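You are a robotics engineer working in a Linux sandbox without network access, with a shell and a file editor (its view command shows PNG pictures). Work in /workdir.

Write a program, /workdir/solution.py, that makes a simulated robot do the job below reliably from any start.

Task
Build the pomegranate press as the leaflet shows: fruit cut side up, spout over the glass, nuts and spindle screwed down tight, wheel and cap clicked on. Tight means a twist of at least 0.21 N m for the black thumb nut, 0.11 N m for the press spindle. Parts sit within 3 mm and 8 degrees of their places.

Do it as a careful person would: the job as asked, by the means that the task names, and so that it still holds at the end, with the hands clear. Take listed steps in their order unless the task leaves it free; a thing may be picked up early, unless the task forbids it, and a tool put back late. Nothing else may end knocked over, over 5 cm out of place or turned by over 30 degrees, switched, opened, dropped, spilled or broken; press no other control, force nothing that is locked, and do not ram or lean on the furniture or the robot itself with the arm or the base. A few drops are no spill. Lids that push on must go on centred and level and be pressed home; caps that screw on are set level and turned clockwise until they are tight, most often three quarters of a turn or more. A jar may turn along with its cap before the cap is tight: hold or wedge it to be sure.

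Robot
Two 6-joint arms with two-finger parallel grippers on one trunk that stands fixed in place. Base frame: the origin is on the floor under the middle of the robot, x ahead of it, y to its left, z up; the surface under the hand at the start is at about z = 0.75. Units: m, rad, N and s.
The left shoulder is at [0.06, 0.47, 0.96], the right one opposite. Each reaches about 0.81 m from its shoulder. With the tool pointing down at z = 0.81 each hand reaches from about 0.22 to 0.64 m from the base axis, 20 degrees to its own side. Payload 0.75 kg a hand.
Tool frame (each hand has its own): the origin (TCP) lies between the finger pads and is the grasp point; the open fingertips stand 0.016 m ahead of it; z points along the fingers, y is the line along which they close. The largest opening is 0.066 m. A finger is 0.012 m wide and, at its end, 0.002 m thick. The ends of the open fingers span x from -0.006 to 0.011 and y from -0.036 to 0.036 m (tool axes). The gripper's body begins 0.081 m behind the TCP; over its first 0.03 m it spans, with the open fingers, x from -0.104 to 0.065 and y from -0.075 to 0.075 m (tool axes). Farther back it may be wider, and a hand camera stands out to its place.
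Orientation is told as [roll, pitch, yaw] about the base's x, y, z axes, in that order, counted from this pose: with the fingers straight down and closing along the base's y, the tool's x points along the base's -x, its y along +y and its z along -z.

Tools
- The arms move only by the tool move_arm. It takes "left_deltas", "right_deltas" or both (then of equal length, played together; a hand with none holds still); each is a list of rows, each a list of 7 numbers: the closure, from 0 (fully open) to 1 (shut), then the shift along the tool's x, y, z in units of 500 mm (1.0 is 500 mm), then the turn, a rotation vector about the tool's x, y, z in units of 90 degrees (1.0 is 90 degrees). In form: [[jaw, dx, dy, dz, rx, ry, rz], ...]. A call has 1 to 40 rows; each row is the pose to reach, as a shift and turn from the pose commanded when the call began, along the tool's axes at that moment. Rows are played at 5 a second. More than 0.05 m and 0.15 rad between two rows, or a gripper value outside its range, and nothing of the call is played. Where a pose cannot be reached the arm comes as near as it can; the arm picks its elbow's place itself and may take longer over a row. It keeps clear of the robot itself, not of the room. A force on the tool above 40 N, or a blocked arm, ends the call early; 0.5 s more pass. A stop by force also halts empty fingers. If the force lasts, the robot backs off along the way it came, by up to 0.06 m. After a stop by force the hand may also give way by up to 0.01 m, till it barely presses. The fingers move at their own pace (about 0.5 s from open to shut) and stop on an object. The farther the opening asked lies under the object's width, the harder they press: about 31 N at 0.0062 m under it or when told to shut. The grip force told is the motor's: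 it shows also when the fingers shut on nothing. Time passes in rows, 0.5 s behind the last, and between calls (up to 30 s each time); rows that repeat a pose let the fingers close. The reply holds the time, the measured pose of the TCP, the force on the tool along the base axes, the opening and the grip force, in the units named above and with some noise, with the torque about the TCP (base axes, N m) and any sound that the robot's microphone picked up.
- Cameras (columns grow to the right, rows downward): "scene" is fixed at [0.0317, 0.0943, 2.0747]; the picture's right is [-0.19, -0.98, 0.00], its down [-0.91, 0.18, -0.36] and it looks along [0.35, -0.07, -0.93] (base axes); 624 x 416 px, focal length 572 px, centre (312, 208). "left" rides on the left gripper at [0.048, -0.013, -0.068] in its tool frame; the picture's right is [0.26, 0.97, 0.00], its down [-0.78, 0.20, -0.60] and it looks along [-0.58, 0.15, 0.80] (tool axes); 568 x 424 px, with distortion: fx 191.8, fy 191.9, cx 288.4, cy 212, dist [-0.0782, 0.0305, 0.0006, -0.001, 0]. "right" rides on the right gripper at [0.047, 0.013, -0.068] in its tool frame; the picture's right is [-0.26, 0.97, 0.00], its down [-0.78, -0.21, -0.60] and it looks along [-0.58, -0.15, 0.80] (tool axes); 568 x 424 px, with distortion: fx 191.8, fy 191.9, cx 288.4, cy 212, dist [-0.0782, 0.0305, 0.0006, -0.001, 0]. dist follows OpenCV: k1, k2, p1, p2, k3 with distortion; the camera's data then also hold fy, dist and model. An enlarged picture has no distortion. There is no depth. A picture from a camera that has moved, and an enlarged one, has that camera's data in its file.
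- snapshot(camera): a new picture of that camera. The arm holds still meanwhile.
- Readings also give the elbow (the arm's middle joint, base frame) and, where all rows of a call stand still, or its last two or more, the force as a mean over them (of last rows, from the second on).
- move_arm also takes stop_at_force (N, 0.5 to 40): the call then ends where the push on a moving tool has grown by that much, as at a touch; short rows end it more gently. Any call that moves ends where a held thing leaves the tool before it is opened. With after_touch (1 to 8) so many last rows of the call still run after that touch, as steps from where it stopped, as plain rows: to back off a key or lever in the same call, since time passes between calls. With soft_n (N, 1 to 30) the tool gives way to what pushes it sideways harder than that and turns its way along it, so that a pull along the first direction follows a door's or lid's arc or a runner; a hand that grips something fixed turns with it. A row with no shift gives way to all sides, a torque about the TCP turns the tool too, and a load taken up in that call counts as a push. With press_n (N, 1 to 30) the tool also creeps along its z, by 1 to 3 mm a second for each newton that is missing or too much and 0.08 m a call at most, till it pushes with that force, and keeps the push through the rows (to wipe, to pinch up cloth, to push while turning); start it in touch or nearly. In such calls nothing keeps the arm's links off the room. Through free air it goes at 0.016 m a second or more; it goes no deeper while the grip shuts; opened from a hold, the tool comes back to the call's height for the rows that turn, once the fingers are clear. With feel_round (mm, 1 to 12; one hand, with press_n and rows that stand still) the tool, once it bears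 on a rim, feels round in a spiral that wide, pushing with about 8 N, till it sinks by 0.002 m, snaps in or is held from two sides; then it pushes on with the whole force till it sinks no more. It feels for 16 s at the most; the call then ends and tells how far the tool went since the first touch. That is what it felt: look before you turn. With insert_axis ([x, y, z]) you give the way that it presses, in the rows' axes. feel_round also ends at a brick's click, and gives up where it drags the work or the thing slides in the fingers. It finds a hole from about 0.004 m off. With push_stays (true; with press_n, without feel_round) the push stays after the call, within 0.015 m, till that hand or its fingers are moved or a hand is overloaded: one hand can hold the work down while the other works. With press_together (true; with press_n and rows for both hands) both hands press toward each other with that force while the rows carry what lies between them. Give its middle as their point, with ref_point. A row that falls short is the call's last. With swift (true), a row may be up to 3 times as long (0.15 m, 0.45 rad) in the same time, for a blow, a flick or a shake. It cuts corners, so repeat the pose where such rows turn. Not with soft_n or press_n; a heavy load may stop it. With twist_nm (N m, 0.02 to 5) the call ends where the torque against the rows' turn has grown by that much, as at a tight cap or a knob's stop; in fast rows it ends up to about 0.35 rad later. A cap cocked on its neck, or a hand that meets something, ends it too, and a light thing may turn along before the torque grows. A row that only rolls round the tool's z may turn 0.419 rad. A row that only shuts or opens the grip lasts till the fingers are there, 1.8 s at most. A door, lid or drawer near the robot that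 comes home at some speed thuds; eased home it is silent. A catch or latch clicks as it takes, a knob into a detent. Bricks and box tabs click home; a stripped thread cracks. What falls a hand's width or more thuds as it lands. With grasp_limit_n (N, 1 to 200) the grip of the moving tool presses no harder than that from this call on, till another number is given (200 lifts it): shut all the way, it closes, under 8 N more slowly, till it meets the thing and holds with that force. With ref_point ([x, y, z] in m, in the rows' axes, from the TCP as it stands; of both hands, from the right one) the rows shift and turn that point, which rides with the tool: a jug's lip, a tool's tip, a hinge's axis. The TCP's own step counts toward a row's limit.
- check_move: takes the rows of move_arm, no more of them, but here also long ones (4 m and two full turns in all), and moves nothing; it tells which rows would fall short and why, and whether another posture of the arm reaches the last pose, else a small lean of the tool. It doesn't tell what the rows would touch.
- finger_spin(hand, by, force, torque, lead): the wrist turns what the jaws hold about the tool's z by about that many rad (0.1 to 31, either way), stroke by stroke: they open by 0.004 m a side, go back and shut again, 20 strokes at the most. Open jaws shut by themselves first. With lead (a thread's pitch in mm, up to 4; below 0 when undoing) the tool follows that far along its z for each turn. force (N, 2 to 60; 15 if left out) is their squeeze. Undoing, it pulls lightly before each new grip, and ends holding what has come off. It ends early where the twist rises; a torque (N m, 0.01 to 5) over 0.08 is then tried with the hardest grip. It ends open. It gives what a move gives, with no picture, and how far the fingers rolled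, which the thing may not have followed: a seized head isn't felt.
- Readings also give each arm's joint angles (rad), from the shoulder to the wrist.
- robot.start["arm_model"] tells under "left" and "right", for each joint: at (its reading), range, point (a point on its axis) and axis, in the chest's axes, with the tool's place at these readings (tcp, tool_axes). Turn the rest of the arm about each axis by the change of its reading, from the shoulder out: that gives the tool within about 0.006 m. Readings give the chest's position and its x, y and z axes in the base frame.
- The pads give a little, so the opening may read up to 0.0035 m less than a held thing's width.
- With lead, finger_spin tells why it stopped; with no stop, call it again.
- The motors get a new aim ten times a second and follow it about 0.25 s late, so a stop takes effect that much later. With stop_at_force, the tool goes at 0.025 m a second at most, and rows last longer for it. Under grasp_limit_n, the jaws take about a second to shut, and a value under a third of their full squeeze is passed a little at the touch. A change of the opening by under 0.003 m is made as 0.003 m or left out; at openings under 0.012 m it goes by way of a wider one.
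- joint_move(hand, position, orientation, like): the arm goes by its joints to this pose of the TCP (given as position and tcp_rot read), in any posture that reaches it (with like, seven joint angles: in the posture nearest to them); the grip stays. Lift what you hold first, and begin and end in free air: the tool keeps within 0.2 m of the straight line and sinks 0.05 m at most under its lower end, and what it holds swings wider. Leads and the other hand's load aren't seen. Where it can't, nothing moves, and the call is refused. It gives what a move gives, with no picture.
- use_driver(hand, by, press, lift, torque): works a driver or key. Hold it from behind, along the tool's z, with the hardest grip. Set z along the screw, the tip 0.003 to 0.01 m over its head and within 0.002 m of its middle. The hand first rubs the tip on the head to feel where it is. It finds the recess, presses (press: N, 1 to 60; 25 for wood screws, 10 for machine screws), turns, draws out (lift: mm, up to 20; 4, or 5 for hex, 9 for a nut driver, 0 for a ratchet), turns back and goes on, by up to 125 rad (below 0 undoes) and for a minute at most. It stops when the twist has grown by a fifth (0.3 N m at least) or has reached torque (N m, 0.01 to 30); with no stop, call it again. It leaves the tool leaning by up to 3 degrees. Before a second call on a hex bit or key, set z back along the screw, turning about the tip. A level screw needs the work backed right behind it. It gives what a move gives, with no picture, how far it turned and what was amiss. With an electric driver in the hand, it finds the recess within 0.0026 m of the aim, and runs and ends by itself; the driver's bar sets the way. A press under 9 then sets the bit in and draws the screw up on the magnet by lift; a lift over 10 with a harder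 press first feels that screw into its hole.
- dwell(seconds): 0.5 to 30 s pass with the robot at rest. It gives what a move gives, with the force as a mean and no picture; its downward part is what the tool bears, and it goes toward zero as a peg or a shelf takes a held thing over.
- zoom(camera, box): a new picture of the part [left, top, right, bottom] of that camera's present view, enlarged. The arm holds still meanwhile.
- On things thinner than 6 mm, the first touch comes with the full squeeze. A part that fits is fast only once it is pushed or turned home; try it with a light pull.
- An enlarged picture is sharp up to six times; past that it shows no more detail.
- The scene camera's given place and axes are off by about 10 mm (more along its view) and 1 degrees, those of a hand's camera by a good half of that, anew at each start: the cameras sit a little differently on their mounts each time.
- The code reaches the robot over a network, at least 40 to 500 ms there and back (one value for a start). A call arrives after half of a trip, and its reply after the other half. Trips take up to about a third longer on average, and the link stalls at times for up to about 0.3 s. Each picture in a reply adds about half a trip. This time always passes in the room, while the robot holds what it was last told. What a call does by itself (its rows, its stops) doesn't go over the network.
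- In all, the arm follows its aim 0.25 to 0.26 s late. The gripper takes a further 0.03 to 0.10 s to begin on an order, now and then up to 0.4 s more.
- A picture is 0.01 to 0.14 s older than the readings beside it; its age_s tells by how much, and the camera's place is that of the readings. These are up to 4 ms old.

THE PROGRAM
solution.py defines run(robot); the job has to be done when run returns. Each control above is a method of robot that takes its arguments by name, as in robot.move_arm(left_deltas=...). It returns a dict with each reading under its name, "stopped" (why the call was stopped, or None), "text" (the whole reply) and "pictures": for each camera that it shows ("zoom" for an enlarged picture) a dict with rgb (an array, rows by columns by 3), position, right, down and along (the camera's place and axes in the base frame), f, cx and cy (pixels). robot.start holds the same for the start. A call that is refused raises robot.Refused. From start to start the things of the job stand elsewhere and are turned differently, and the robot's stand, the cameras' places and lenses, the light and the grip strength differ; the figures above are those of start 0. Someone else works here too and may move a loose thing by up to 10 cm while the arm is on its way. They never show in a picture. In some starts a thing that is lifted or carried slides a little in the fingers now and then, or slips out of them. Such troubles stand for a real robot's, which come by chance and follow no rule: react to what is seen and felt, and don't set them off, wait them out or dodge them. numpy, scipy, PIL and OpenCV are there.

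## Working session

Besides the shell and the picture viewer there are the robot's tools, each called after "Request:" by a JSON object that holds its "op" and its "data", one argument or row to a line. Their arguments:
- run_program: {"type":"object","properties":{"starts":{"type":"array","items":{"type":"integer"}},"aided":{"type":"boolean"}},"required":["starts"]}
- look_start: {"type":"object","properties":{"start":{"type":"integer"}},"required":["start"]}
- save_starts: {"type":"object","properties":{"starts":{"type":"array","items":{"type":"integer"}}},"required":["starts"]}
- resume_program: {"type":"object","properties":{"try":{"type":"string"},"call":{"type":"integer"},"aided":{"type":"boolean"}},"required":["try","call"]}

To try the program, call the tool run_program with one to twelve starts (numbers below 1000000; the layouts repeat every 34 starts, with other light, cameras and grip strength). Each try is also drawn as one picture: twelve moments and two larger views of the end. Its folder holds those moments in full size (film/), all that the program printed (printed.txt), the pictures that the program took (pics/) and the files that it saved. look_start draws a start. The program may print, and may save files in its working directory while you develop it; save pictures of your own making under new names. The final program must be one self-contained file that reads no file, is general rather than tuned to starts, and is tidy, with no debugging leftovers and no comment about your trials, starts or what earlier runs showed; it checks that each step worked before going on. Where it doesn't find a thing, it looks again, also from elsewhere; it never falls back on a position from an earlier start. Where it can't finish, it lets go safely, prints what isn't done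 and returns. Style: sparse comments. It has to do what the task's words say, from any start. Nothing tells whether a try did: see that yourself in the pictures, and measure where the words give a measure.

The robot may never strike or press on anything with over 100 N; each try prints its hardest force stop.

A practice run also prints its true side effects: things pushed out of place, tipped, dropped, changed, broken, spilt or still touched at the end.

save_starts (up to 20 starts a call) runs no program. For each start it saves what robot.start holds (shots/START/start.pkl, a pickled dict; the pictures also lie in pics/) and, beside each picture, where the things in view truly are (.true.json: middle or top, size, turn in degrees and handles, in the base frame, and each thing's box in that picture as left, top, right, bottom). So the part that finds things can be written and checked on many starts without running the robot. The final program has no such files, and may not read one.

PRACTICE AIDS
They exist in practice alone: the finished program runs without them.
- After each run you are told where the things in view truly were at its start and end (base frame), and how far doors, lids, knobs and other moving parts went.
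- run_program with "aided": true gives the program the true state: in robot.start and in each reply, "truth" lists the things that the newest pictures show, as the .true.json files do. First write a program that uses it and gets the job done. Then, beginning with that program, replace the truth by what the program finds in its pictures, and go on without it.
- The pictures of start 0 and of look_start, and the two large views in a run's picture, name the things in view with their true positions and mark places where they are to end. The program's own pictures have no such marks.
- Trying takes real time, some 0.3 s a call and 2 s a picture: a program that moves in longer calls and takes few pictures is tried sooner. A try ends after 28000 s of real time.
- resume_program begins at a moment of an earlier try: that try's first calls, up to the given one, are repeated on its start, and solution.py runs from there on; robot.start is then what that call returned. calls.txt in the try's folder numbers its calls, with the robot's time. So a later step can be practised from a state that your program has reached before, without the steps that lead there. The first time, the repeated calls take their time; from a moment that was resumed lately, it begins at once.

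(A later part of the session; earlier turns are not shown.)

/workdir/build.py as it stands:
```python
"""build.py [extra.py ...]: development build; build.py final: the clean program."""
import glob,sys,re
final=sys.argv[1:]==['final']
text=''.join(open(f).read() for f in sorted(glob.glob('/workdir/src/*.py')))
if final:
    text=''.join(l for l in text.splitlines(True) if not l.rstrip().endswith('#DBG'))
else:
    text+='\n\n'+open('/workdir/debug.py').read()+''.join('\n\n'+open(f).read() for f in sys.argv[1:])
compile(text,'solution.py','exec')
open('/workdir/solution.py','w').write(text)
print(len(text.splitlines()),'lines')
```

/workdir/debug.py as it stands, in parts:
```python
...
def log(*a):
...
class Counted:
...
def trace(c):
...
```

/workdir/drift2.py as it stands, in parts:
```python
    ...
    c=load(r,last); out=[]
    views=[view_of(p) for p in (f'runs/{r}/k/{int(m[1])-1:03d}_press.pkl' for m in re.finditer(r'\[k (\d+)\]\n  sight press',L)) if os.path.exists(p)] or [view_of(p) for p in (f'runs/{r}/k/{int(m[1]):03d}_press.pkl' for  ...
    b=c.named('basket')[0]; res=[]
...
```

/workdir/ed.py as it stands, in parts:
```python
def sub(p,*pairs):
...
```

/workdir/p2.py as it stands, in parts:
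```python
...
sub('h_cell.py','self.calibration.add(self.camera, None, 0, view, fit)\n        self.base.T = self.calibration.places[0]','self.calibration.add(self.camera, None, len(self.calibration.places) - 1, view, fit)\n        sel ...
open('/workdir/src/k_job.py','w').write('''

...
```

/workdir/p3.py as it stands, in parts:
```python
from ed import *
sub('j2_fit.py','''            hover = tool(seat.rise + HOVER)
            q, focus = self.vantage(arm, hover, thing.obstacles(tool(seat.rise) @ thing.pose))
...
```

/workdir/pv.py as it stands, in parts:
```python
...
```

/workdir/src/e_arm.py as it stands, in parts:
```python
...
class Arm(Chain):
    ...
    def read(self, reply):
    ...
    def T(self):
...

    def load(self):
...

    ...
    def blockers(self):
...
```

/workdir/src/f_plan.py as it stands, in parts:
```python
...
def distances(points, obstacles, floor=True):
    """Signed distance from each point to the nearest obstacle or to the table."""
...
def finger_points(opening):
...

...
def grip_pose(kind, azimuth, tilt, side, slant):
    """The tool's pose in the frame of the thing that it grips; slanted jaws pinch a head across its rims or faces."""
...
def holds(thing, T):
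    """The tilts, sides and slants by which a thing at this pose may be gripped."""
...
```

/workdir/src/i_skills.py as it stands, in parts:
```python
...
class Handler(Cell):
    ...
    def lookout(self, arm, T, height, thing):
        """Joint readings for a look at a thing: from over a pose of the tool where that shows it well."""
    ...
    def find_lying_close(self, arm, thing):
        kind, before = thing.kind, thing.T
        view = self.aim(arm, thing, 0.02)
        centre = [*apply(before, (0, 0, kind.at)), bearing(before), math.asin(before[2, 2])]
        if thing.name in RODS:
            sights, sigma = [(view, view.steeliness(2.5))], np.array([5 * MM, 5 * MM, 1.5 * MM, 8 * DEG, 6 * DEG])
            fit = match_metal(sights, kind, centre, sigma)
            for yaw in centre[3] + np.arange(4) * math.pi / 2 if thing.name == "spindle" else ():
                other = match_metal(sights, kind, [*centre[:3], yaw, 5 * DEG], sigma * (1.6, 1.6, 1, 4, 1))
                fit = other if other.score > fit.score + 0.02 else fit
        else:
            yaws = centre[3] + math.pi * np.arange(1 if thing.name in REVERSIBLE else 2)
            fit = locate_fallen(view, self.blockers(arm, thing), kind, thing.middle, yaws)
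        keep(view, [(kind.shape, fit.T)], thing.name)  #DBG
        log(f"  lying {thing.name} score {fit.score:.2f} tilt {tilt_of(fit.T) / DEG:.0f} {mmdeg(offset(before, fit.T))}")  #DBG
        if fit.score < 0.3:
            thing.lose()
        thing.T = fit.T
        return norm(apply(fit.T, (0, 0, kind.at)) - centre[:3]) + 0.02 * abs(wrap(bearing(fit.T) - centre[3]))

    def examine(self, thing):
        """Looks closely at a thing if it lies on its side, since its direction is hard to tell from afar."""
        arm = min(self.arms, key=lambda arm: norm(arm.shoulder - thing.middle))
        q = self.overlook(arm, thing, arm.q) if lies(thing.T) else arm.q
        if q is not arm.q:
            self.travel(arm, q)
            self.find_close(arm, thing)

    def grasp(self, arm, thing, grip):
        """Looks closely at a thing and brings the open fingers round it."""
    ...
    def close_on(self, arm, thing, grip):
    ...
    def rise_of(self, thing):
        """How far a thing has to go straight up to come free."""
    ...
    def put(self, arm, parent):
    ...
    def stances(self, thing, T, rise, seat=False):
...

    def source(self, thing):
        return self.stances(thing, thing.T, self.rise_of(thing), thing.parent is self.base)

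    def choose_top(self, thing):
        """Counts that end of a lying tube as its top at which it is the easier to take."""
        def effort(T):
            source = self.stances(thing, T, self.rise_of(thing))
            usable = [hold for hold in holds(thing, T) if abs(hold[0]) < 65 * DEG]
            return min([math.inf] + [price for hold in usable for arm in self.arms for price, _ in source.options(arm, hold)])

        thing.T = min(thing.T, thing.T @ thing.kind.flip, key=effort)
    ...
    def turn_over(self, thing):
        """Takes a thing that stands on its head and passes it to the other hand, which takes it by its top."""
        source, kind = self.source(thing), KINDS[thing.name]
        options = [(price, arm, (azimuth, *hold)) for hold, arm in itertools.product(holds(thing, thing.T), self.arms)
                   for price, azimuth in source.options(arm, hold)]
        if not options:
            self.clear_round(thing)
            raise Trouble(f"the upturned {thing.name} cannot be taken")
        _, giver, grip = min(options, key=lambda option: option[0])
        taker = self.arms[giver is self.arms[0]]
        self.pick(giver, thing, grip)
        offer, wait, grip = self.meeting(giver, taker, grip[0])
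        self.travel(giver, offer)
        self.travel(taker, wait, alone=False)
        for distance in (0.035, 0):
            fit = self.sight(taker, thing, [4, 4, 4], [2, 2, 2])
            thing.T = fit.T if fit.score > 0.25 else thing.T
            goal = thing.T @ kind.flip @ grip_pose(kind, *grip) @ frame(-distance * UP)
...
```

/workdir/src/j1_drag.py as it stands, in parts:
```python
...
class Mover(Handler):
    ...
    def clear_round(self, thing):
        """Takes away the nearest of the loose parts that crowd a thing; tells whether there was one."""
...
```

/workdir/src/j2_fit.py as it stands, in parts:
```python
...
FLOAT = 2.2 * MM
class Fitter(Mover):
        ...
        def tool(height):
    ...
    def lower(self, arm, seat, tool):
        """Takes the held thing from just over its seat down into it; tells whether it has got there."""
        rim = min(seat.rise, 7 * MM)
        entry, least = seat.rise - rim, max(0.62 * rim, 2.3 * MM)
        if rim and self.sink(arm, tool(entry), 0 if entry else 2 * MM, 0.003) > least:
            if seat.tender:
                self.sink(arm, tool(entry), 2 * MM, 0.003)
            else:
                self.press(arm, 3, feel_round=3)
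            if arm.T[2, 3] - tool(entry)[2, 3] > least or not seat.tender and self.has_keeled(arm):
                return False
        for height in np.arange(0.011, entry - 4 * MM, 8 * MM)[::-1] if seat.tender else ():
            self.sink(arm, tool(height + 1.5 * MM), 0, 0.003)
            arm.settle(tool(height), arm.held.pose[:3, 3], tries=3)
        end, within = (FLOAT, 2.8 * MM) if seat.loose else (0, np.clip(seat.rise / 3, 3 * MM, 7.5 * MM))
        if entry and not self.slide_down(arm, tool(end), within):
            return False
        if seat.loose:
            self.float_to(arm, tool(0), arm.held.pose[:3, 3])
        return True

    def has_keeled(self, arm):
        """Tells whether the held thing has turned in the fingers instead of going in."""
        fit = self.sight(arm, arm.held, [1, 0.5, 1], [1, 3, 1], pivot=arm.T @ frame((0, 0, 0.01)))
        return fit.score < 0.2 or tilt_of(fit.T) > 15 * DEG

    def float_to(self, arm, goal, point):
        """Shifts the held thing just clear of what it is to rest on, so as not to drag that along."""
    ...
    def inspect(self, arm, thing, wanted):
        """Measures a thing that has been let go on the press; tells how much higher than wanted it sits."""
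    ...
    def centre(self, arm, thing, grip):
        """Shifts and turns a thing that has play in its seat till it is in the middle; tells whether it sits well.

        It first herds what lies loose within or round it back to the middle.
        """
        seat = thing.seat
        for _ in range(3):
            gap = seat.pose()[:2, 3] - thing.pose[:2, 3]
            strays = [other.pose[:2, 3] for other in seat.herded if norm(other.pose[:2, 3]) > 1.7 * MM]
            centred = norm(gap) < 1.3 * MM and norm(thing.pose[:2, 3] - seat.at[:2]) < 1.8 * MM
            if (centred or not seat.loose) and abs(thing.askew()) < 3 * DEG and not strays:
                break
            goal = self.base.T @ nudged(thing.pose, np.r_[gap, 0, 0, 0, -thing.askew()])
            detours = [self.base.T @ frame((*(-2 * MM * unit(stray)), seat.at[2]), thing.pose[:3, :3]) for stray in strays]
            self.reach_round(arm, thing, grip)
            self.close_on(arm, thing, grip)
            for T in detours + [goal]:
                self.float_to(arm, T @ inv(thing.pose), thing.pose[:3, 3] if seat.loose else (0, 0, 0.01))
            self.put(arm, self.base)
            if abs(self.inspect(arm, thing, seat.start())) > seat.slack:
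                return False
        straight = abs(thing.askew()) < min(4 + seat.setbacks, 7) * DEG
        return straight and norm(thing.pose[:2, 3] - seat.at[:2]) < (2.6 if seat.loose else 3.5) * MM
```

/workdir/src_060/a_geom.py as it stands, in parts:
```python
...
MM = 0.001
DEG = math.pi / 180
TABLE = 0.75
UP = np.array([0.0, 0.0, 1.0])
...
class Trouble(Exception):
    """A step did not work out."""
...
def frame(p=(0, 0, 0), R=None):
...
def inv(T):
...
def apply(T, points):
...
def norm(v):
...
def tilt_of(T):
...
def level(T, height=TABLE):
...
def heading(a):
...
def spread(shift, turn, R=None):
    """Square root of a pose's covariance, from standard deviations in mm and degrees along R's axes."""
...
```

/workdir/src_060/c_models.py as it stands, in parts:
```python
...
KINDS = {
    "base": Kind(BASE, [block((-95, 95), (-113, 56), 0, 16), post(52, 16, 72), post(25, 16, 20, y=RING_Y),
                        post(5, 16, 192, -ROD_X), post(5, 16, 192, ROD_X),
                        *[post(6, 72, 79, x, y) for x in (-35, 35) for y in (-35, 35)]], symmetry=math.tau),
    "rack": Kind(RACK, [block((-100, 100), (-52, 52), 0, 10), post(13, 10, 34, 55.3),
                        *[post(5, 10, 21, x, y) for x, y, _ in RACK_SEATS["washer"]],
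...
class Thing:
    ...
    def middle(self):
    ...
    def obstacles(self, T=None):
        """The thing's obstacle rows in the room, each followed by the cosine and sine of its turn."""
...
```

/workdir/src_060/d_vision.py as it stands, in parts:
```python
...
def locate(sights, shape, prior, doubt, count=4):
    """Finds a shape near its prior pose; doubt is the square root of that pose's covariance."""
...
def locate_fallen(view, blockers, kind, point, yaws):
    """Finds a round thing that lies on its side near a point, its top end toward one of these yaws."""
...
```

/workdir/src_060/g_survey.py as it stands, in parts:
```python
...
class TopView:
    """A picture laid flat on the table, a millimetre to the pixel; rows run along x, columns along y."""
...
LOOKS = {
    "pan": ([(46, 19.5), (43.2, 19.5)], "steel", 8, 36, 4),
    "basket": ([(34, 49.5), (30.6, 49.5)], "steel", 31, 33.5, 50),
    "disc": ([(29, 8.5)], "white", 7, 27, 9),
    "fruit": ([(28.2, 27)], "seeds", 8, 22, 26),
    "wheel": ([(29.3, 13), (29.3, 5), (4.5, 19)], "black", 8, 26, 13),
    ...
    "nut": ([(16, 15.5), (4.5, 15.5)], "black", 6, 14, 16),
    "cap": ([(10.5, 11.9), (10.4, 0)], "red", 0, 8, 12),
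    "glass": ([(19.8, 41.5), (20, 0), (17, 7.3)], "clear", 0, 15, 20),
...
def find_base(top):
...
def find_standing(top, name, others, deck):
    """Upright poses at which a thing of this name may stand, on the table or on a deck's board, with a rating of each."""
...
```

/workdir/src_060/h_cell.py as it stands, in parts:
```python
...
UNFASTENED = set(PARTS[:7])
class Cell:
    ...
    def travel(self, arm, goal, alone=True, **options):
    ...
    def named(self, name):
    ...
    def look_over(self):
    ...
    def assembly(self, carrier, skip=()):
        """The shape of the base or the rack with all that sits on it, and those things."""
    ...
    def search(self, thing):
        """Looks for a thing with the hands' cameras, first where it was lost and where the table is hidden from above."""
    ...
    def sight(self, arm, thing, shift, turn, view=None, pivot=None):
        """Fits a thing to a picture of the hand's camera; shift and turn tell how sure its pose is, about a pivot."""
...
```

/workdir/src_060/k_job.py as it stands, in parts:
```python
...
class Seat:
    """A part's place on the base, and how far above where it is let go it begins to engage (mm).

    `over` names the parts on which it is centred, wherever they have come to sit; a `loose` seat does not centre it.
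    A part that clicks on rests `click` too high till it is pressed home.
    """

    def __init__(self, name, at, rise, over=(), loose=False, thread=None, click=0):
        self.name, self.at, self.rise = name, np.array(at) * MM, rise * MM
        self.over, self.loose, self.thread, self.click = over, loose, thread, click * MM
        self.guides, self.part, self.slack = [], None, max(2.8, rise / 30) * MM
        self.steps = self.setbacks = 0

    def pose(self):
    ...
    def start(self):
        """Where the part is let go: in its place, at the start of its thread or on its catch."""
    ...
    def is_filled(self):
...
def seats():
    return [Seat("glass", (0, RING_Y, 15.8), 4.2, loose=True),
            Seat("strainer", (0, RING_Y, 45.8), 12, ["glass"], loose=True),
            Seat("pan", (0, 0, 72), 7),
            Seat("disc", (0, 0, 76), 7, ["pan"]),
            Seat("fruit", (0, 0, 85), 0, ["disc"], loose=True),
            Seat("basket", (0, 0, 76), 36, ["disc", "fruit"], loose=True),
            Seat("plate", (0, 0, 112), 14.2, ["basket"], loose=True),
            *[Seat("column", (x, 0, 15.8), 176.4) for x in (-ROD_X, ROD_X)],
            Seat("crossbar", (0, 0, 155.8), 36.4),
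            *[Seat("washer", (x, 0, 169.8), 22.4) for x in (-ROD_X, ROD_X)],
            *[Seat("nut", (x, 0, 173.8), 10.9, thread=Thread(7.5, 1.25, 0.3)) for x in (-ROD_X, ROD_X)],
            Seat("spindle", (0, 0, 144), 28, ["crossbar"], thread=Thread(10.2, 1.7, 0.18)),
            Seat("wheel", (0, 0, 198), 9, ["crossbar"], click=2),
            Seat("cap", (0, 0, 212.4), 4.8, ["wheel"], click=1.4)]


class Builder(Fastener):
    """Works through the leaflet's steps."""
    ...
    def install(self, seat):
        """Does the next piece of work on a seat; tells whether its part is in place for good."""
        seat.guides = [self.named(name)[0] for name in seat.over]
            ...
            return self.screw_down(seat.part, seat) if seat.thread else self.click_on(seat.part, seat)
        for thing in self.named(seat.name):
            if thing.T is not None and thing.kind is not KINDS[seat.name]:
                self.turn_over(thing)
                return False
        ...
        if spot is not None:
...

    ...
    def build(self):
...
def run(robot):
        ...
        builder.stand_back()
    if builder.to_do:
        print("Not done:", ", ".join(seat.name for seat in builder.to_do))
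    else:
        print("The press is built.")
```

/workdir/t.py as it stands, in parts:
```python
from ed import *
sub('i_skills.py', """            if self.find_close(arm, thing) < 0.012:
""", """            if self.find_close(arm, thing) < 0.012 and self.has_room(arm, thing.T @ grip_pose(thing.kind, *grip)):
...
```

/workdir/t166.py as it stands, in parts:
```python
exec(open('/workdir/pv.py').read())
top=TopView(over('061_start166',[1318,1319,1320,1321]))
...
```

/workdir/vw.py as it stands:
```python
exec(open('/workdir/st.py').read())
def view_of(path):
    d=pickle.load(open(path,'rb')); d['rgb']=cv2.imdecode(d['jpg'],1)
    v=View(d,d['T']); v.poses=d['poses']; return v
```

View /workdir/v/sheet.png

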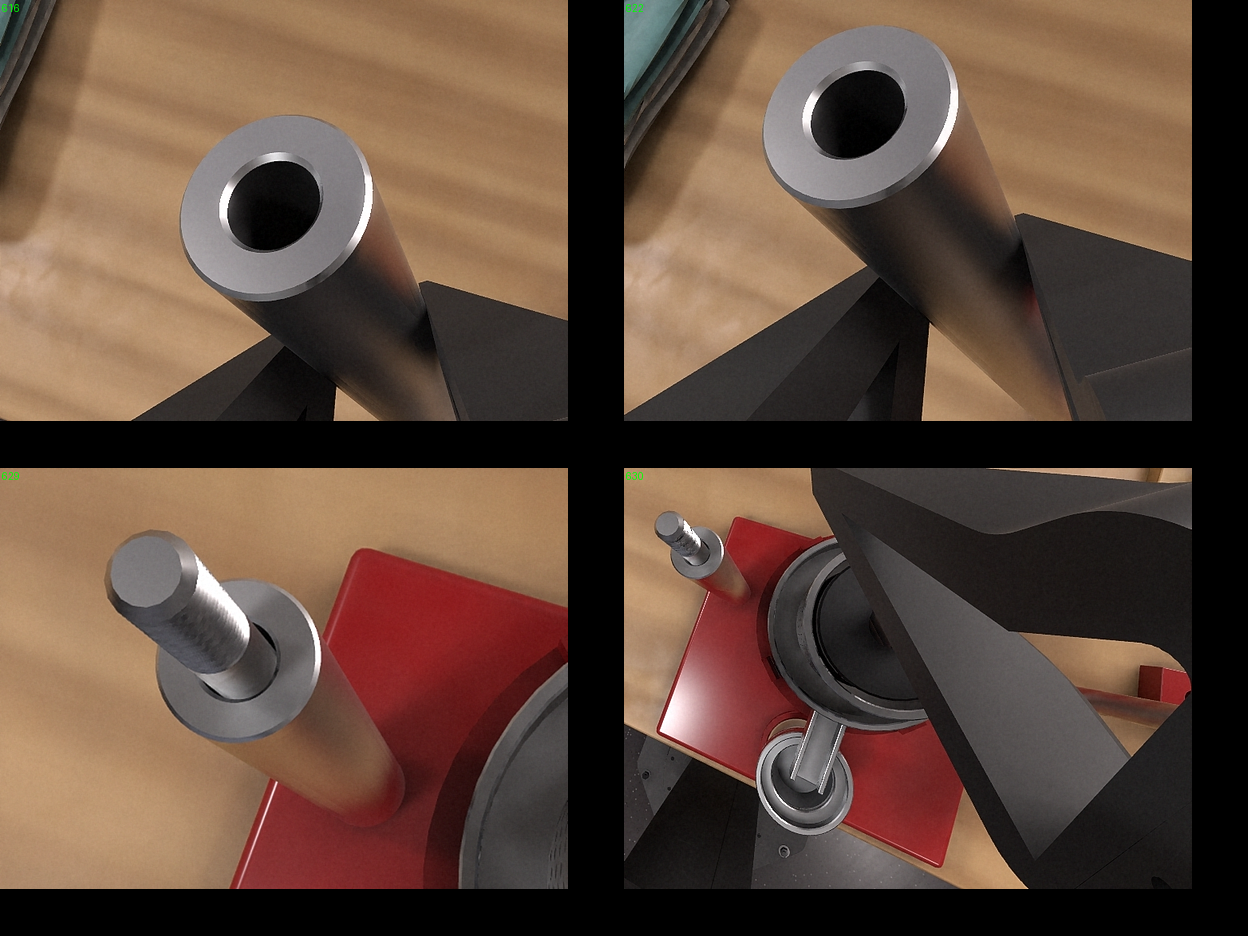

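```bash
cd /workdir && export OMP_NUM_THREADS=1 OPENBLAS_NUM_THREADS=1 && cat > p1.py <<'EOF'
from ed import *
sub('i_skills.py',
'''            fit = locate_fallen(view, self.blockers(arm, thing), kind, thing.middle, yaws)
''',
'''            blockers, foot = self.blockers(arm, thing), frame((*thing.middle[:2], TABLE))
            fit = locate_fallen(view, blockers, kind, thing.middle, yaws)
            upright = locate([(view, blockers)], kind.shape, foot, spread([8, 8, 1.5], [0.3, 0.3, 0.01]))
            log(f"  upright instead {upright.score:.2f} {fit.score:.2f}")  #DBG
            if upright.score > max(fit.score + 0.15, 0.45):
                thing.T = level(upright.T, upright.T[2, 3])
                return math.inf
''',
'''        """Looks closely at a thing if it lies on its side, since its direction is hard to tell from afar."""''',
'''        """Looks closely at a thing that seems to lie on its side, since that and its direction are hard to tell from afar."""''',
'''    def source(self, thing):
        return self.stances(thing, thing.T, self.rise_of(thing), thing.parent is self.base)
''',
'''    def source(self, thing):
        return self.stances(thing, thing.T, self.rise_of(thing), thing.parent is self.base)

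    def easiest_grip(self, thing):
        """The arm and the grip by which a thing is best taken where it is, or None."""
        source = self.source(thing)
        options = [(price, (arm, (azimuth, *hold))) for hold, arm in itertools.product(holds(thing, thing.T), self.arms)
                   for price, azimuth in source.options(arm, hold)]
        return min(options, key=lambda option: option[0], default=(0, None))[1]
''',
'''        source, kind = self.source(thing), KINDS[thing.name]
        options = [(price, arm, (azimuth, *hold)) for hold, arm in itertools.product(holds(thing, thing.T), self.arms)
                   for price, azimuth in source.options(arm, hold)]
        if not options:
            self.clear_round(thing)
            raise Trouble(f"the upturned {thing.name} cannot be taken")
        _, giver, grip = min(options, key=lambda option: option[0])
''',
'''        easiest, kind = self.easiest_grip(thing), KINDS[thing.name]
        if easiest is None:
            self.clear_round(thing)
            raise Trouble(f"the upturned {thing.name} cannot be taken")
        giver, grip = easiest
''')
sub('g_survey.py','"cap": ([(10.5, 11.9), (10.4, 0)], "red", 0, 8, 12),','"cap": ([(10.5, 11.9), (10.4, 0)], "red", 4, 9.5, 9),')
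sub('j2_fit.py',
'''            if arm.T[2, 3] - tool(entry)[2, 3] > least or not seat.tender and self.has_keeled(arm):
                return False
''',
'''            spare = tool(entry)[2, 3] + least - arm.T[2, 3]
            if spare < 0 or not seat.tender and self.has_yielded(arm, spare):
                return False
''',
'''        end, within = (FLOAT, 2.8 * MM) if seat.loose else (0, np.clip(seat.rise / 3, 3 * MM, 7.5 * MM))
''',
'''        end, within = (FLOAT, 2.8 * MM) if seat.loose else (self.leeway(arm, tool), np.clip(seat.rise / 3, 3 * MM, 7.5 * MM))
''',
'''    def has_keeled(self, arm):
        """Tells whether the held thing has turned in the fingers instead of going in."""
        fit = self.sight(arm, arm.held, [1, 0.5, 1], [1, 3, 1], pivot=arm.T @ frame((0, 0, 0.01)))
        return fit.score < 0.2 or tilt_of(fit.T) > 15 * DEG
''',
'''    def has_yielded(self, arm, spare):
        """Tells whether the held thing has turned in the fingers, or slid up by more than `spare`, instead of going in."""
        fit = self.sight(arm, arm.held, [1, 0.5, 1], [1, 3, 1], pivot=arm.T @ frame((0, 0, 0.01)))
        log(f"  yielded {(fit.T[2, 3] - arm.held.T[2, 3]) * 1e3:.1f} spare {spare * 1e3:.1f}")  #DBG
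        return fit.score < 0.2 or tilt_of(fit.T) > 15 * DEG or fit.T[2, 3] - arm.held.T[2, 3] > spare

    def leeway(self, arm, tool):
        """How far the held thing has to slide down its rod by itself, for the fingers to keep off the unfastened parts."""
        loose = np.vstack([t.obstacles() for t in self.assembly(self.base)[1] if t.name in UNFASTENED])
        tips = finger_points(arm.held.kind.ajar)
        return next((h for h in np.arange(15) * 3 * MM if distances(apply(tool(h), tips), loose).min() > 7 * MM), 0.045)
''',
'''        return straight and norm(thing.pose[:2, 3] - seat.at[:2]) < (2.6 if seat.loose else 3.5) * MM
''',
'''        return straight and norm(thing.pose[:2, 3] - seat.at[:2]) < (2.6 if seat.loose else 3.5) * MM

    def true_up(self, thing):
        """Looks whether a thing on the axis, or what stands round it, has been pushed aside since, and centres it again."""
        seat, easiest = thing.seat, self.easiest_grip(thing)
        if easiest is None:
            raise Trouble(f"no hand can get at the {thing.name}")
        arm, grip = easiest
        self.travel(arm, self.lookout(arm, thing.T @ grip_pose(thing.kind, *grip), 0.05, thing))
        flat = abs(self.inspect(arm, thing, seat.start())) < seat.slack
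        aside = any(norm(t.pose[:2, 3]) > 2.6 * MM for t in (thing, *seat.herded))
        if not flat or aside and not self.centre(arm, thing, grip):
            raise Trouble(f"the {thing.name} no longer sits right")
''')
sub('k_job.py',
'''    A part that clicks on rests `click` too high till it is pressed home.
''',
'''    A part that clicks on rests `click` too high till it is pressed home. The parts that it `bars` can't be got at after it.
''',
'''thread=None, click=0):''','''thread=None, click=0, bars=()):''',
'''        self.over, self.loose, self.thread, self.click = over, loose, thread, click * MM
''',
'''        self.over, self.loose, self.thread, self.click, self.bars = over, loose, thread, click * MM, list(bars)
''',
'''Seat("crossbar", (0, 0, 155.8), 36.4),''','''Seat("crossbar", (0, 0, 155.8), 36.4, bars=["plate"]),''',
'''        for thing in self.named(seat.name):
            if thing.T is not None and thing.kind is not KINDS[seat.name]:
''',
'''        while seat.bars and seat.setbacks < 2:
            self.true_up(self.named(seat.bars[-1])[0])
            seat.bars.pop()
        for thing in self.named(seat.name):
            if thing.T is not None and thing.kind is not KINDS[seat.name]:
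''',
'''    if builder.to_do:
        print("Not done:", ", ".join(seat.name for seat in builder.to_do))
''',
'''    undone = [seat for seat in builder.done if not seat.is_filled()] + builder.to_do
    if undone:
        print("Not done:", ", ".join(seat.name for seat in undone))
''')
EOF
python p1.py && python build.py m_plain.py
grep -h -B1 "^  lying \(nut\|cap\|glass\|basket\)" runs/*/log.txt | grep -c lying
python - <<'EOF'
import glob,re,collections
rows=collections.defaultdict(list)
for f in sorted(glob.glob('/workdir/runs/05[0-9]*/log.txt')):
    L=open(f).read().split('\n')
    for i,l in enumerate(L):
        if l.startswith('  press 3'):
            nxt=[x for x in L[i+1:i+6] if x.startswith('  sight')][:1]
            k=[x for x in L[max(0,i-4):i] if x.startswith('  sink')][-1:]
            if nxt and not any(x.startswith('    ') for x in L[i+1:i+2]): print(f.split('/')[3][4:],k[0][6:34] if k else '',l[12:38],nxt[0][7:].replace('surprise','s').replace('  ',' '))
EOF
```

```text
3119 lines
4
start114  [-0.8 -1.4  6.2 -0.8 -0.6    [-80.2  -1.1 267.9] [ 2.   column score 0.58 n 196 s 1.0 [-1.2 2.9 0.3 1.3 0.5 0. ]
start114  [ 0.6  0.8  6.4  0.6 -0.2 -  [ 81.6  -0.1 200.6] [-3.4  nut score 0.76 n 323 s 0.2 [-0.1 -0.1 -0.1 -0.9 0.1 -0. ]
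start114  [ 0.6 -0.6  4.4 -0.2  0.1    [ -4.8   0.2 219.8] [0.6   wheel score 0.65 n 566 s 0.0 [ 0.  0.  0.  0. -0.1 0. ]
start114  [ 0.4 -2.3  5.1 -0.8 -0.6 -  [ -1.4  -5.1 229.7] [-1.9  cap score 0.80 n 221 s 0.0 [-0.1 0.  0.  0.  0.3 0. ]
start115  [ 0.9  0.3  7.1  0.7 -0.5 -  [ 76.7  -0.5 202.3] [4.8   nut score 0.60 n 337 s 0.2 [-0. -0.3 -0. -1.2 0.1 -0. ]
start115  [ 0.2  0.8  4.8  0.4 -0.1 -  [  7.2   0.1 220.3] [1.1   wheel score 0.88 n 572 s 10.3 [-0.1 -1.8 0.4 -8.9 0.2 -0.1]
start116  [-0.3 -0.3  7.1  0.5 -0.4    [ 78.5  -3.7 285.4] [-3.6  column score 0.63 n 190 s 3.5 [-5.2 2.  0.4 0.9 2.6 0.2]
start116  [-0.8  0.4  6.8 -0.1 -0.6    [  0.   -7.9 202. ] [-1.7  spindle score 0.49 n 309 s 0.7 [-1.7 -0.4 0.1 -0.4 1.7 0. ]
start116  [-0.3  0.1  4.1  0.7 -0.4    [  4.8  -6.6 230.1] [ 5.6  cap score 0.79 n 176 s 0.7 [-0.5 -0.2 0.1 -1.1 2.1 0. ]
start117  [-0.8  0.6  7.4 -0.8 -0.5 -  [ 72.6  -7.4 243.6] [-0.1  column score 0.61 n 201 s 0.1 [-1.6 -0.8 0.1 -0.3 0.7 -0. ]
start117  [ 0.5  0.4  6.3  0.6  0.3 -  [  8.2   0.3 203.8] [-3.9  spindle score 0.57 n 324 s 0.6 [-0.3 -1.7 0. -1.9 0.3 0. ]
start118  [ 1.1 -1.8  4.3 -0.7 -0.4    [  0.3 -86.6  59.9] [-0.1  glass score 0.58 n 563 s 0.1 [-0.4 0.  0.  0.  0.6 0. ]
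start118  [ 0.6 -0.1  7.3  0.6 -0.5    [ 75.   -8.5 245. ] [5.7   column score 0.65 n 192 s 0.3 [ 0. -0.7 0.3 -0.3 -0.1 0. ]
start118  [ 0.6 -0.9  5.4 -0.1 -0.5 -  [-74.   -7.1 200.3] [ 0.7  nut score 0.61 n 286 s 0.0 [ 0.  0.  0.1 -0.  0.  0. ]
start118  [ 0.7  0.8  8.3  0.1 -0.8    [ -0.9 -12.8 207.8] [-1.5  spindle score 0.55 n 299 s 0.8 [-1.8 -0.1 0.3 -0.1 1.3 0. ]
start119  [ 2.2 -3.1  5.5 -0.8 -0.6 -  [-0.5 -1.2 95.4] [-2.1  2  disc score 0.81 n 392 s 0.2 [ 0.2 -0.1 0.3 -0.2 -0.7 0. ]
start119  [ 0.1  0.1  6.6  0.2 -0.6 -  [-77.7  -0.7 253.7] [6.4   column score 0.63 n 156 s 0.3 [-0.9 0.9 0.3 0.4 0.4 0. ]
start119  [ 0.5  0.7  6.9  0.2 -0.3    [ -1.5   7.1 186.3] [2.3   crossbar score 0.63 n 195 s 2.6 [-0.3 -0.5 -0.3 -1.4 1.1 -0.7]
start119  [ 0.9 -0.1  6.4  0.6 -0.4 -  [-74.1   1.6 185.9] [3.1   washer score 0.74 n 246 s 1.4 [-0. -0.  0.2 -1.3 1.1 0. ]
start119  [-0.1  1.6  5.6  0.5  0.2 -  [ 64.7   0.4 203.1] [-0.2  nut score 0.78 n 303 s 5.5 [-0.1 -1.8 0.4 -6.5 0.4 0. ]
start119  [ 0.2  0.3  4.8  0.5 -0.3 -  [ -4.2  -1.2 230.8] [-0.2  cap score 0.85 n 218 s 4.8 [ 0.9 -4.6  0.8 -23.8 -5.  -0.7]
start119  [ 1.   2.   5.1  0.8  0.  -  [ -9.9  -2.8 225.7] [-0.2  cap score 0.84 n 211 s 0.7 [-0.1 0.5 0.1 2.3 0.4 0. ]
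start121  [ 0.  -0.7  6.8  1.  -0.3 -  [-66.5  -7.8 250.7] [2.    column score 0.64 n 208 s 0.5 [-0.9 -2.  0.4 -1.  0.5 -0. ]
start121  [ 0.4 -1.1  7.2  0.7 -0.4    [ 73.8  -4.5 300.1] [-3.2  column score 0.63 n 181 s 0.4 [-2.3 -2.  0.1 -1.  1.1 0. ]
start121  [-0.1  0.4  5.8  0.6  0.     [  6.2  -0.  220.6] [-2.2  wheel score 0.68 n 560 s 0.0 [-0. -0.  0. -0.2 0. -0. ]
start122  [ 2.5 -1.3  4.7 -0.5 -0.5    [ -1.1 -81.   57.9] [-4.1  glass score 0.60 n 547 s 0.2 [-0.2 0.3 0.3 0.6 0.3 0. ]
start122  [ 0.1 -0.3  6.3  0.6 -0.2    [-77.9  -6.1 236.1] [1.    column score 0.62 n 190 s 0.0 [-0.7 -0.4 -0.1 -0.3 0.3 0. ]
start123  [ 0.2  0.   5.7  0.3 -0.2    [ 72.8  -0.6 205.1] [-0.3  nut score 0.62 n 361 s 1.3 [-0.1 -0.3 0.2 -1.4 0.7 -0. ]
start123  [-0.2  1.4  5.4  0.3 -0.4    [ -1.2  -9.6 203.3] [-0.6  spindle score 0.55 n 306 s 0.4 [-0.7 -0.4 0.2 -0.5 0.9 0. ]
start124  [ 0.2  0.5  6.4  0.5 -0.1 -  [  4.3   2.7 220.5] [0.9   wheel score 0.62 n 614 s 0.0 [ 0. -0.  0. -0.1 -0.1 -0. ]
start125  [ 0.9  0.1  7.1  0.6 -0.3    [  6.6  -0.7 186.7] [-3.4  crossbar score 0.67 n 226 s 0.3 [-0.1 -0.4 -0.2 -1.  0.1 0.4]
start125  [ 0.7  1.   6.2  0.7 -0.4    [ 77.7   0.7 186. ] [-1.9  washer score 0.77 n 253 s 0.3 [-0. -0.1 0.2 -1.2 0.1 -0. ]
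start126  [ 0.2 -1.2  7.2  0.8 -0.5 -  [ 70.3  -5.1 277.4] [-2.2  column score 0.62 n 189 s 1.4 [-4. -2.5 -0.2 -1.3 2.1 0. ]
start127  [ 0.4 -1.5  2.9 -0.3 -0.  -  [  1.3 -81.6  57.7] [-2.2  glass score 0.60 n 627 s 0.3 [-0. -0.4 1.9 -0.7 -0.  0. ]
start127  [-0.1  0.3  6.3  0.2 -0.1    [-67.6  -1.1 201.7] [13.9  nut score 0.69 n 331 s 4.6 [-0.2 -2.4 0.2 -2.  0.2 -0.1]
start127  [-0.6  1.7  5.6  0.3 -0.4    [ 76.    0.6 204.8] [-0.5  nut score 0.77 n 312 s 5.6 [ 0.3 -1.5 0.5 -6.6 -1. -0.1]
start128  [-0.4 -0.3  6.9  0.7 -0.5    [-70.1  -5.1 245. ] [1.3   column score 0.64 n 202 s 0.2 [-2.5 -1.4 -0. -0.7 1.1 0. ]
start128  [ 0.3  0.9  6.8  0.6 -0.2    [  3.7   2.  223.2] [5.6   wheel score 0.72 n 603 s 7.5 [ 0.7 -1.5 0.6 -6.9 -3.2 -0. ]
start129  [ 0.1  0.2  6.8  0.2 -0.1 -  [-66.1  -0.9 203.2] [0.3   nut score 0.69 n 303 s 4.5 [ 0. -1.6 0.3 -6. -0. -0.1]
start130  [-0.   0.5  6.7 -0.2 -0.6 -  [-68.4  -7.  242.7] [ 0.4  column score 0.65 n 193 s 0.1 [-0.4 -0.8 -0. -0.3 0.3 -0. ]
start130  [ 1.3 -0.2  6.2 -0.3 -0.2 -  [ 69.3  -0.4 185.9] [ 3.   washer score 0.77 n 229 s 0.1 [-0.1 0.  0.1 0.4 0.2 -0. ]
start130  [ 1.1 -0.6  7.  -0.4 -0.4    [ 73.8  -5.6 204.4] [ 4.2  nut score 0.68 n 334 s 0.9 [-0.3 0.1 -0.  0.4 1.6 -0. ]
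start131  [ 1.7 -2.3  4.4 -0.7 -0.8 -  [ -0.3 -81.4  55.7] [ 1.3  glass score 0.56 n 576 s 2.3 [ 0.  0.1 1.5 0.4 -0. -0. ]
start131  [ 0.5 -0.4  4.6  0.4 -0.5 -  [ 71.1  -7.6 234.8] [6.2   column score 0.67 n 204 s 0.3 [-1.1 -1.9 0. -0.9 0.6 0. ]
start132  [ 0.4  0.5  6.5  0.6 -0.4 -  [ 75.5  -4.5 203.1] [-2.7  nut score 0.55 n 328 s 1.4 [-0.2 -0.3 -0.1 -2.  1.7 0. ]
start133  [-0.1 -0.3  6.5  0.7 -0.5    [ 64.7   7.8 251. ] [0.8   column score 0.61 n 217 s 0.1 [-0.6 -1.1 0. -0.5 0.4 -0. ]
start133  [ 0.2 -0.2  6.4  0.7 -0.3 -  [ 64.5   1.4 201.8] [3.8   nut score 0.68 n 317 s 0.2 [-0. -0.2 -0. -1.3 0.2 -0. ]
start133  [-0.3  0.4  6.7  0.5 -0.1 -  [ -5.   -0.4 220. ] [4.5   wheel score 0.62 n 627 s 0.0 [ 0.  0.1 0.1 0.3 0. -0. ]
start135  [-0.2  0.3  5.7  0.5 -0.4 -  [  6.9   2.1 221. ] [15.5  wheel score 0.62 n 591 s 0.1 [ 0.1 -0.1 0.1 -0.6 -0.2 -0. ]
start136  [-0.  -0.4  6.5  0.4 -0.2 -  [-70.5  -5.8 243.2] [2.6   column score 0.61 n 191 s 0.3 [-1.2 -0.9 0.2 -0.3 0.4 -0. ]
start136  [ 0.2  0.3  6.6  0.6 -0.3    [-67.6  -7.2 200.9] [-2.7  nut score 0.54 n 322 s 0.3 [-0.4 -0.3 0.2 -0.7 0.9 -0. ]
start137  [ 0.   0.   6.3  0.3 -0.3    [-68.9  -6.4 239.9] [3.9   column score 0.67 n 173 s 0.1 [-1.5 -0.5 -0. -0.3 0.7 0. ]
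start137  [ 1.6  1.6  6.5  0.8 -0.8    [ 71.5  -0.1 185. ] [1.6   washer score 0.69 n 219 s 0.1 [-0. -0.2 -0.1 -0.6 -0.2 -0. ]
start137  [-0.1  1.1  5.8  0.8 -0.3 -  [  6.1   2.2 220.8] [2.9   wheel score 0.67 n 653 s 0.0 [-0.  0.  0.1 0.1 0.1 0. ]
start137  [ 0.1 -0.5  4.3  0.5 -0.4    [  5.6  -1.5 232.2] [-0.8  cap score 0.86 n 178 s 0.5 [-0. -0.3 0.2 -1.9 -0.1 -0.1]
start138  [ 1.2 -1.9  4.2 -0.7 -0.4    [  3.5 -86.   56.6] [-3.9  glass score 0.54 n 536 s 1.2 [-0.4 -0.4 1.1 -0.6 0.6 -0. ]
start139  [-1.6 -0.6  6.4  0.5 -0.2    [-64.1  -6.5 240.5] [ 3.8  column score 0.61 n 201 s 0.1 [-0.6 0.1 0.  0.1 0.3 0. ]
start139  [-0.1 -0.9  6.8  0.7 -0.3    [ 78.2  -2.7 278.8] [1.4   column score 0.63 n 203 s 4.0 [-1.3 2.4 1.5 1.2 0.6 0. ]
start139  [ 0.2  0.   6.7  0.4 -0.1    [ 71.3  -1.1 186.2] [3.3   washer score 0.73 n 225 s 0.2 [-0.1 -0.1 0.1 -0.3 0.4 0. ]
start139  [ 2.3  0.7  4.6  0.6 -0.4    [  1.   -4.1 230.6] [1.9   cap score 0.84 n 166 s 1.0 [-0.4 -0.3 0.1 -1.5 2.5 0. ]
start140  [-1.4 -0.2  7.1  0.8 -0.1    [-65.3  -8.2 248.5] [0.4   column score 0.63 n 191 s 0.4 [-3.4 -1.6 -0. -0.8 1.6 0. ]
start140  [ 0.3 -0.4  6.6  0.3 -0.2 -  [ 74.8  -0.8 255.7] [2.1   column score 0.55 n 191 s 4.7 [-3.1 -4.7 1.5 -2.2 1.5 -0.1]
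start141  [ 0.1 -0.5  6.3  0.5 -0.6    [-63.8  -5.1 284.6] [-1.6  column score 0.62 n 194 s 1.7 [-2.1 1.7 0.6 0.8 1.  0.1]
start141  [-0.5  0.9  6.1  0.3 -0.3    [-66.4  -0.4 202.7] [0.3   nut score 0.63 n 330 s 0.7 [-0.1 -0.2 0.3 -1.6 0.6 -0. ]
start141  [ 1.3 -2.3  7.1 -0.5 -0.5    [ 66.2  -2.8 202.9] [-1.7  nut score 0.72 n 349 s 19.8 [-2.4 2.1 0.5 8.5 9.3 0.2]
start141  [ 0.3  0.1  6.   0.5 -0.2    [  7.7   3.7 203.7] [-0.8  spindle score 0.58 n 338 s 0.3 [ 0.7 -0.8 0.1 -0.6 -0.6 -0. ]
start141  [ 0.5  0.6  5.6  0.5 -0.3 -  [ -0.1  -0.5 220.1] [6.2   wheel score 0.76 n 667 s 0.0 [-0. 0. -0. -0. 0. -0.]
start142  [ 1.2  0.4  6.3  0.6 -0.8 -  [-68.8  -0.3 287.3] [-1.8  column score 0.65 n 215 s 0.7 [-3.6 -3.  0.2 -1.4 1.7 0. ]
start143  [-0.4  0.1  7.4 -0.7 -0.5 -  [-82.1  -0.3 269. ] [ 1.8  column score 0.56 n 199 s 0.9 [-1.5 1.6 0.1 0.8 0.7 -0. ]
start143  [-0.6  0.2  5.9  0.5 -0.3    [ 78.9  -0.3 318.4] [-3.7  column score 0.65 n 220 s 3.6 [-1.2 0.  1.8 -0.  0.6 0. ]
start143  [-0.4 -0.7  6.3  0.7 -0.5 -  [ 75.8   1.7 240.1] [3.6   column score 0.69 n 187 s 1.0 [-2. -2.8 0.1 -1.3 0.9 0. ]
start144  [-0.8 -1.3  5.6  0.4 -0.2    [ 74.5  -7.7 235.2] [5.6   column score 0.65 n 202 s 0.0 [-0.3 0.3 -0.1 0.1 0.1 0. ]
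start144  [ 0.8  0.3  4.5  0.1 -0.3    [ 74.9   0.6 185.6] [-14.  washer score 0.74 n 250 s 0.3 [-0. -0.1 0.2 -1.1 0.4 0. ]
start144  [-0.   0.1  6.   0.5 -0.3    [ 73.   -2.  202.6] [2.3   nut score 0.67 n 364 s 0.5 [-0.1 0.2 -0.1 -0.8 0.5 -0. ]
start144  [ 0.7  0.3  4.9  0.2 -0.1    [  6.1   0.6 219.8] [-4.3  wheel score 0.76 n 553 s 0.0 [-0. -0.  0. -0.2 0.  0. ]
start145  [-0.4  1.   6.9  0.4 -0.3    [ 80.8  -3.1 249.3] [ 0.8  column score 0.64 n 217 s 0.2 [-0.8 -1.  0.1 -0.5 0.4 0. ]
start145  [ 0.6  0.4  7.2  0.4 -0.4 -  [-64.1  -3.1 202.3] [-1.9  nut score 0.79 n 290 s 0.7 [-0.1 -0.4 0.1 -2.3 0.6 -0. ]
start145  [ 0.5  1.   6.4  0.5 -0.2 -  [  6.1  -1.8 219.9] [0.6   wheel score 0.66 n 557 s 0.4 [-0.1 -0.2 0.3 -1.4 0.5 -0. ]
start145  [ 0.4  0.1  4.   0.1 -0.4 -  [  6.2  -2.3 228.7] [-3.2  cap score 0.86 n 183 s 4.5 [ 0.1 0.3 2.1 -0.2 -0.1 -0. ]
start146  [-0.3 -0.5  6.7  0.3 -0.4 -  [-67.8  -7.3 247.8] [1.5   column score 0.64 n 191 s 0.0 [-0.7 -0.  0. -0.  0.3 0. ]
start146  [ 0.5  0.8  7.4  0.7 -0.3 -  [-64.1  -1.  205.6] [2.3   nut score 0.71 n 288 s 0.4 [-0.1 -0.2 0. -1.6 0.3 -0. ]
start146  [ 2.2  2.2  7.   0.3 -0.5    [ 72.5  -5.8 203.4] [-1.7  nut score 0.63 n 282 s 0.3 [ 0.  0.1 0.2 0.6 -0.9 0. ]
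start146  [-0.5  0.3  7.2 -0.4 -0.7    [ -1.2  -8.7 203.5] [-1.5  spindle score 0.54 n 279 s 0.2 [-1.  0.2 0.  0.2 1.1 0. ]
start146  [-0.2 -0.1  4.6 -0.7 -0.5    [ -6.    0.1 231.1] [-2.   cap score 0.86 n 167 s 0.9 [-0.1 0.5 0.1 2.4 0.3 0. ]
```

```bash
cd /workdir && export OMP_NUM_THREADS=1 OPENBLAS_NUM_THREADS=1 && python t166.py | head -9 && cat > t2.py <<'EOF'
exec(open('/workdir/pv.py').read())
import re
for f in sorted(glob.glob('runs/*/log.txt')):
    L=open(f).read().split('\n')
    for i,l in enumerate(L):
        m=re.match(r'  lying (nut|cap|glass|basket) score (\S+)',l)
        if m:
            k=int(re.search(r'\[k (\d+)',L[i-1]).group(1)); p=f.replace('log.txt',f'k/{k:03d}_{m.group(1)}.pkl')
            if os.path.exists(p):
                v=view_of(p); K=KINDS[m.group(1)]; mid=apply(v.poses[0],K.top/2*UP)
                print(p,m.group(2),round(locate([(v,())],K.shape,frame((*mid[:2],TABLE)),spread([8,8,1.5],[.3,.3,.01])).score,2))
EOF
cat > t3.py <<'EOF'
exec(open('/workdir/pv.py').read())
def log(*a): pass
out=[]
for d in sorted(glob.glob('runs/05[0-7]_*'))[int(sys.argv[1])::2]:
    fs=sorted(glob.glob(d+'/k/*_over.pkl'))
    if len(fs)<15: continue
    top=TopView(view_of(fs[-4])); b=find_base(top)
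    st=sorted(int(os.path.basename(s)[5:-4]) for s in glob.glob(d+'/state*.pkl'))
    try: c=load(d[5:],st[-5])
    except Exception as e: continue
    known=[t for t in c.things if t.T is not None and t.name!='cap']; row=[]
    for look in ((0,8,12),(4,9.5,9)):
        LOOKS['cap']=(*LOOKS['cap'][:2],*look)
        r=sorted((r for r,T in find_standing(top,'cap',known,None)),reverse=True)+[0,0]; row+=r[:2]
    out.append(row)
out=np.array(out); np.set_printoptions(precision=2); print(len(out),'min',out.min(0),'mean',out.mean(0),'max',out.max(0))
EOF
python t2.py; python t3.py 0 & python t3.py 1; wait
```

```text
0.4011242140379788 [368.3  82.1 740. ]
0.43 [623.3 -64.9] 0.75
0.17 [719.7 271.9] 0.21
0.17 [770.5 -22.9] 0.21
0.14 [716.3 -12. ] 0.15
0.16 [716.7  55.6] 0.19
0.15 [776.8 -34. ] 0.18
found cap 0.43 [623.3 -64.9]
[623.3 -64.9 750. ] 0.0
runs/051_start77/k/002_basket.pkl 0.54 0.11
runs/054_start118/k/032_glass.pkl 0.41 0.1
runs/054_start118/k/033_glass.pkl 0.44 0.12
runs/057_start140/k/039_glass.pkl 0.13 0.52
21 min [0.43 0.   0.43 0.  ] mean [0.5  0.01 0.5  0.01] max [0.63 0.23 0.63 0.22]
21 min [0.42 0.   0.42 0.  ] mean [0.5  0.01 0.5  0.02] max [0.58 0.21 0.58 0.21]
```

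```bash
cd /workdir && cat > m_knock.py <<'EOF'
def run(robot):
    c = Builder(Counted(robot))
    step, pick, true_up, leeway, state = Builder.step, Builder.pick, Builder.true_up, Builder.leeway, {}
    def step2(s):
        if s.to_do[0].name == 'washer': raise SystemError('stop')
        return step(s)
    def pick2(s, arm, thing, grip):
        if thing.name == 'column': thing.kind.at = 0.095
        try: pick(s, arm, thing, grip)
        finally: KINDS['column'].at = 0.12
    def leeway2(s, arm, tool):
        h = leeway(s, arm, tool); log('LEEWAY', arm.held.name, h); return h
    def true_up2(s, thing):
        log('TRUE UP'); true_up(s, thing); trace(s)
        for angle in np.random.default_rng(s.robot.n).uniform(0, 6.3, 2) if not state else ():
            state['done'] = 1
            arm, grip = s.easiest_grip(thing); before = thing.pose.copy()
            s.grasp(arm, thing, grip); s.close_on(arm, thing, grip)
            s.float_to(arm, s.base.T @ frame(5.5 * MM * heading(angle) + 0.112 * UP, before[:3, :3]) @ inv(thing.pose), thing.pose[:3, 3])
            s.put(arm, s.base); thing.pose = before; s.look_over(); log('KNOCKED'); trace(s)
            true_up(s, thing); s.look_over(); log('MENDED'); trace(s)
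    Builder.step, Builder.pick, Builder.true_up, Builder.leeway = step2, pick2, true_up2, leeway2
    try:
        c.build()
    except Exception as e:
        log('ENDED', [f.name for f in traceback.extract_tb(e.__traceback__)][2:], repr(e), traceback.extract_tb(e.__traceback__)[-1].lineno)
    raise SystemError('practice only')
EOF
python build.py m_knock.py; rm -rf runs/061_start1{58,59,60,61,63,64,65,67,68,69}/pics
```

```text
3138 lines
```

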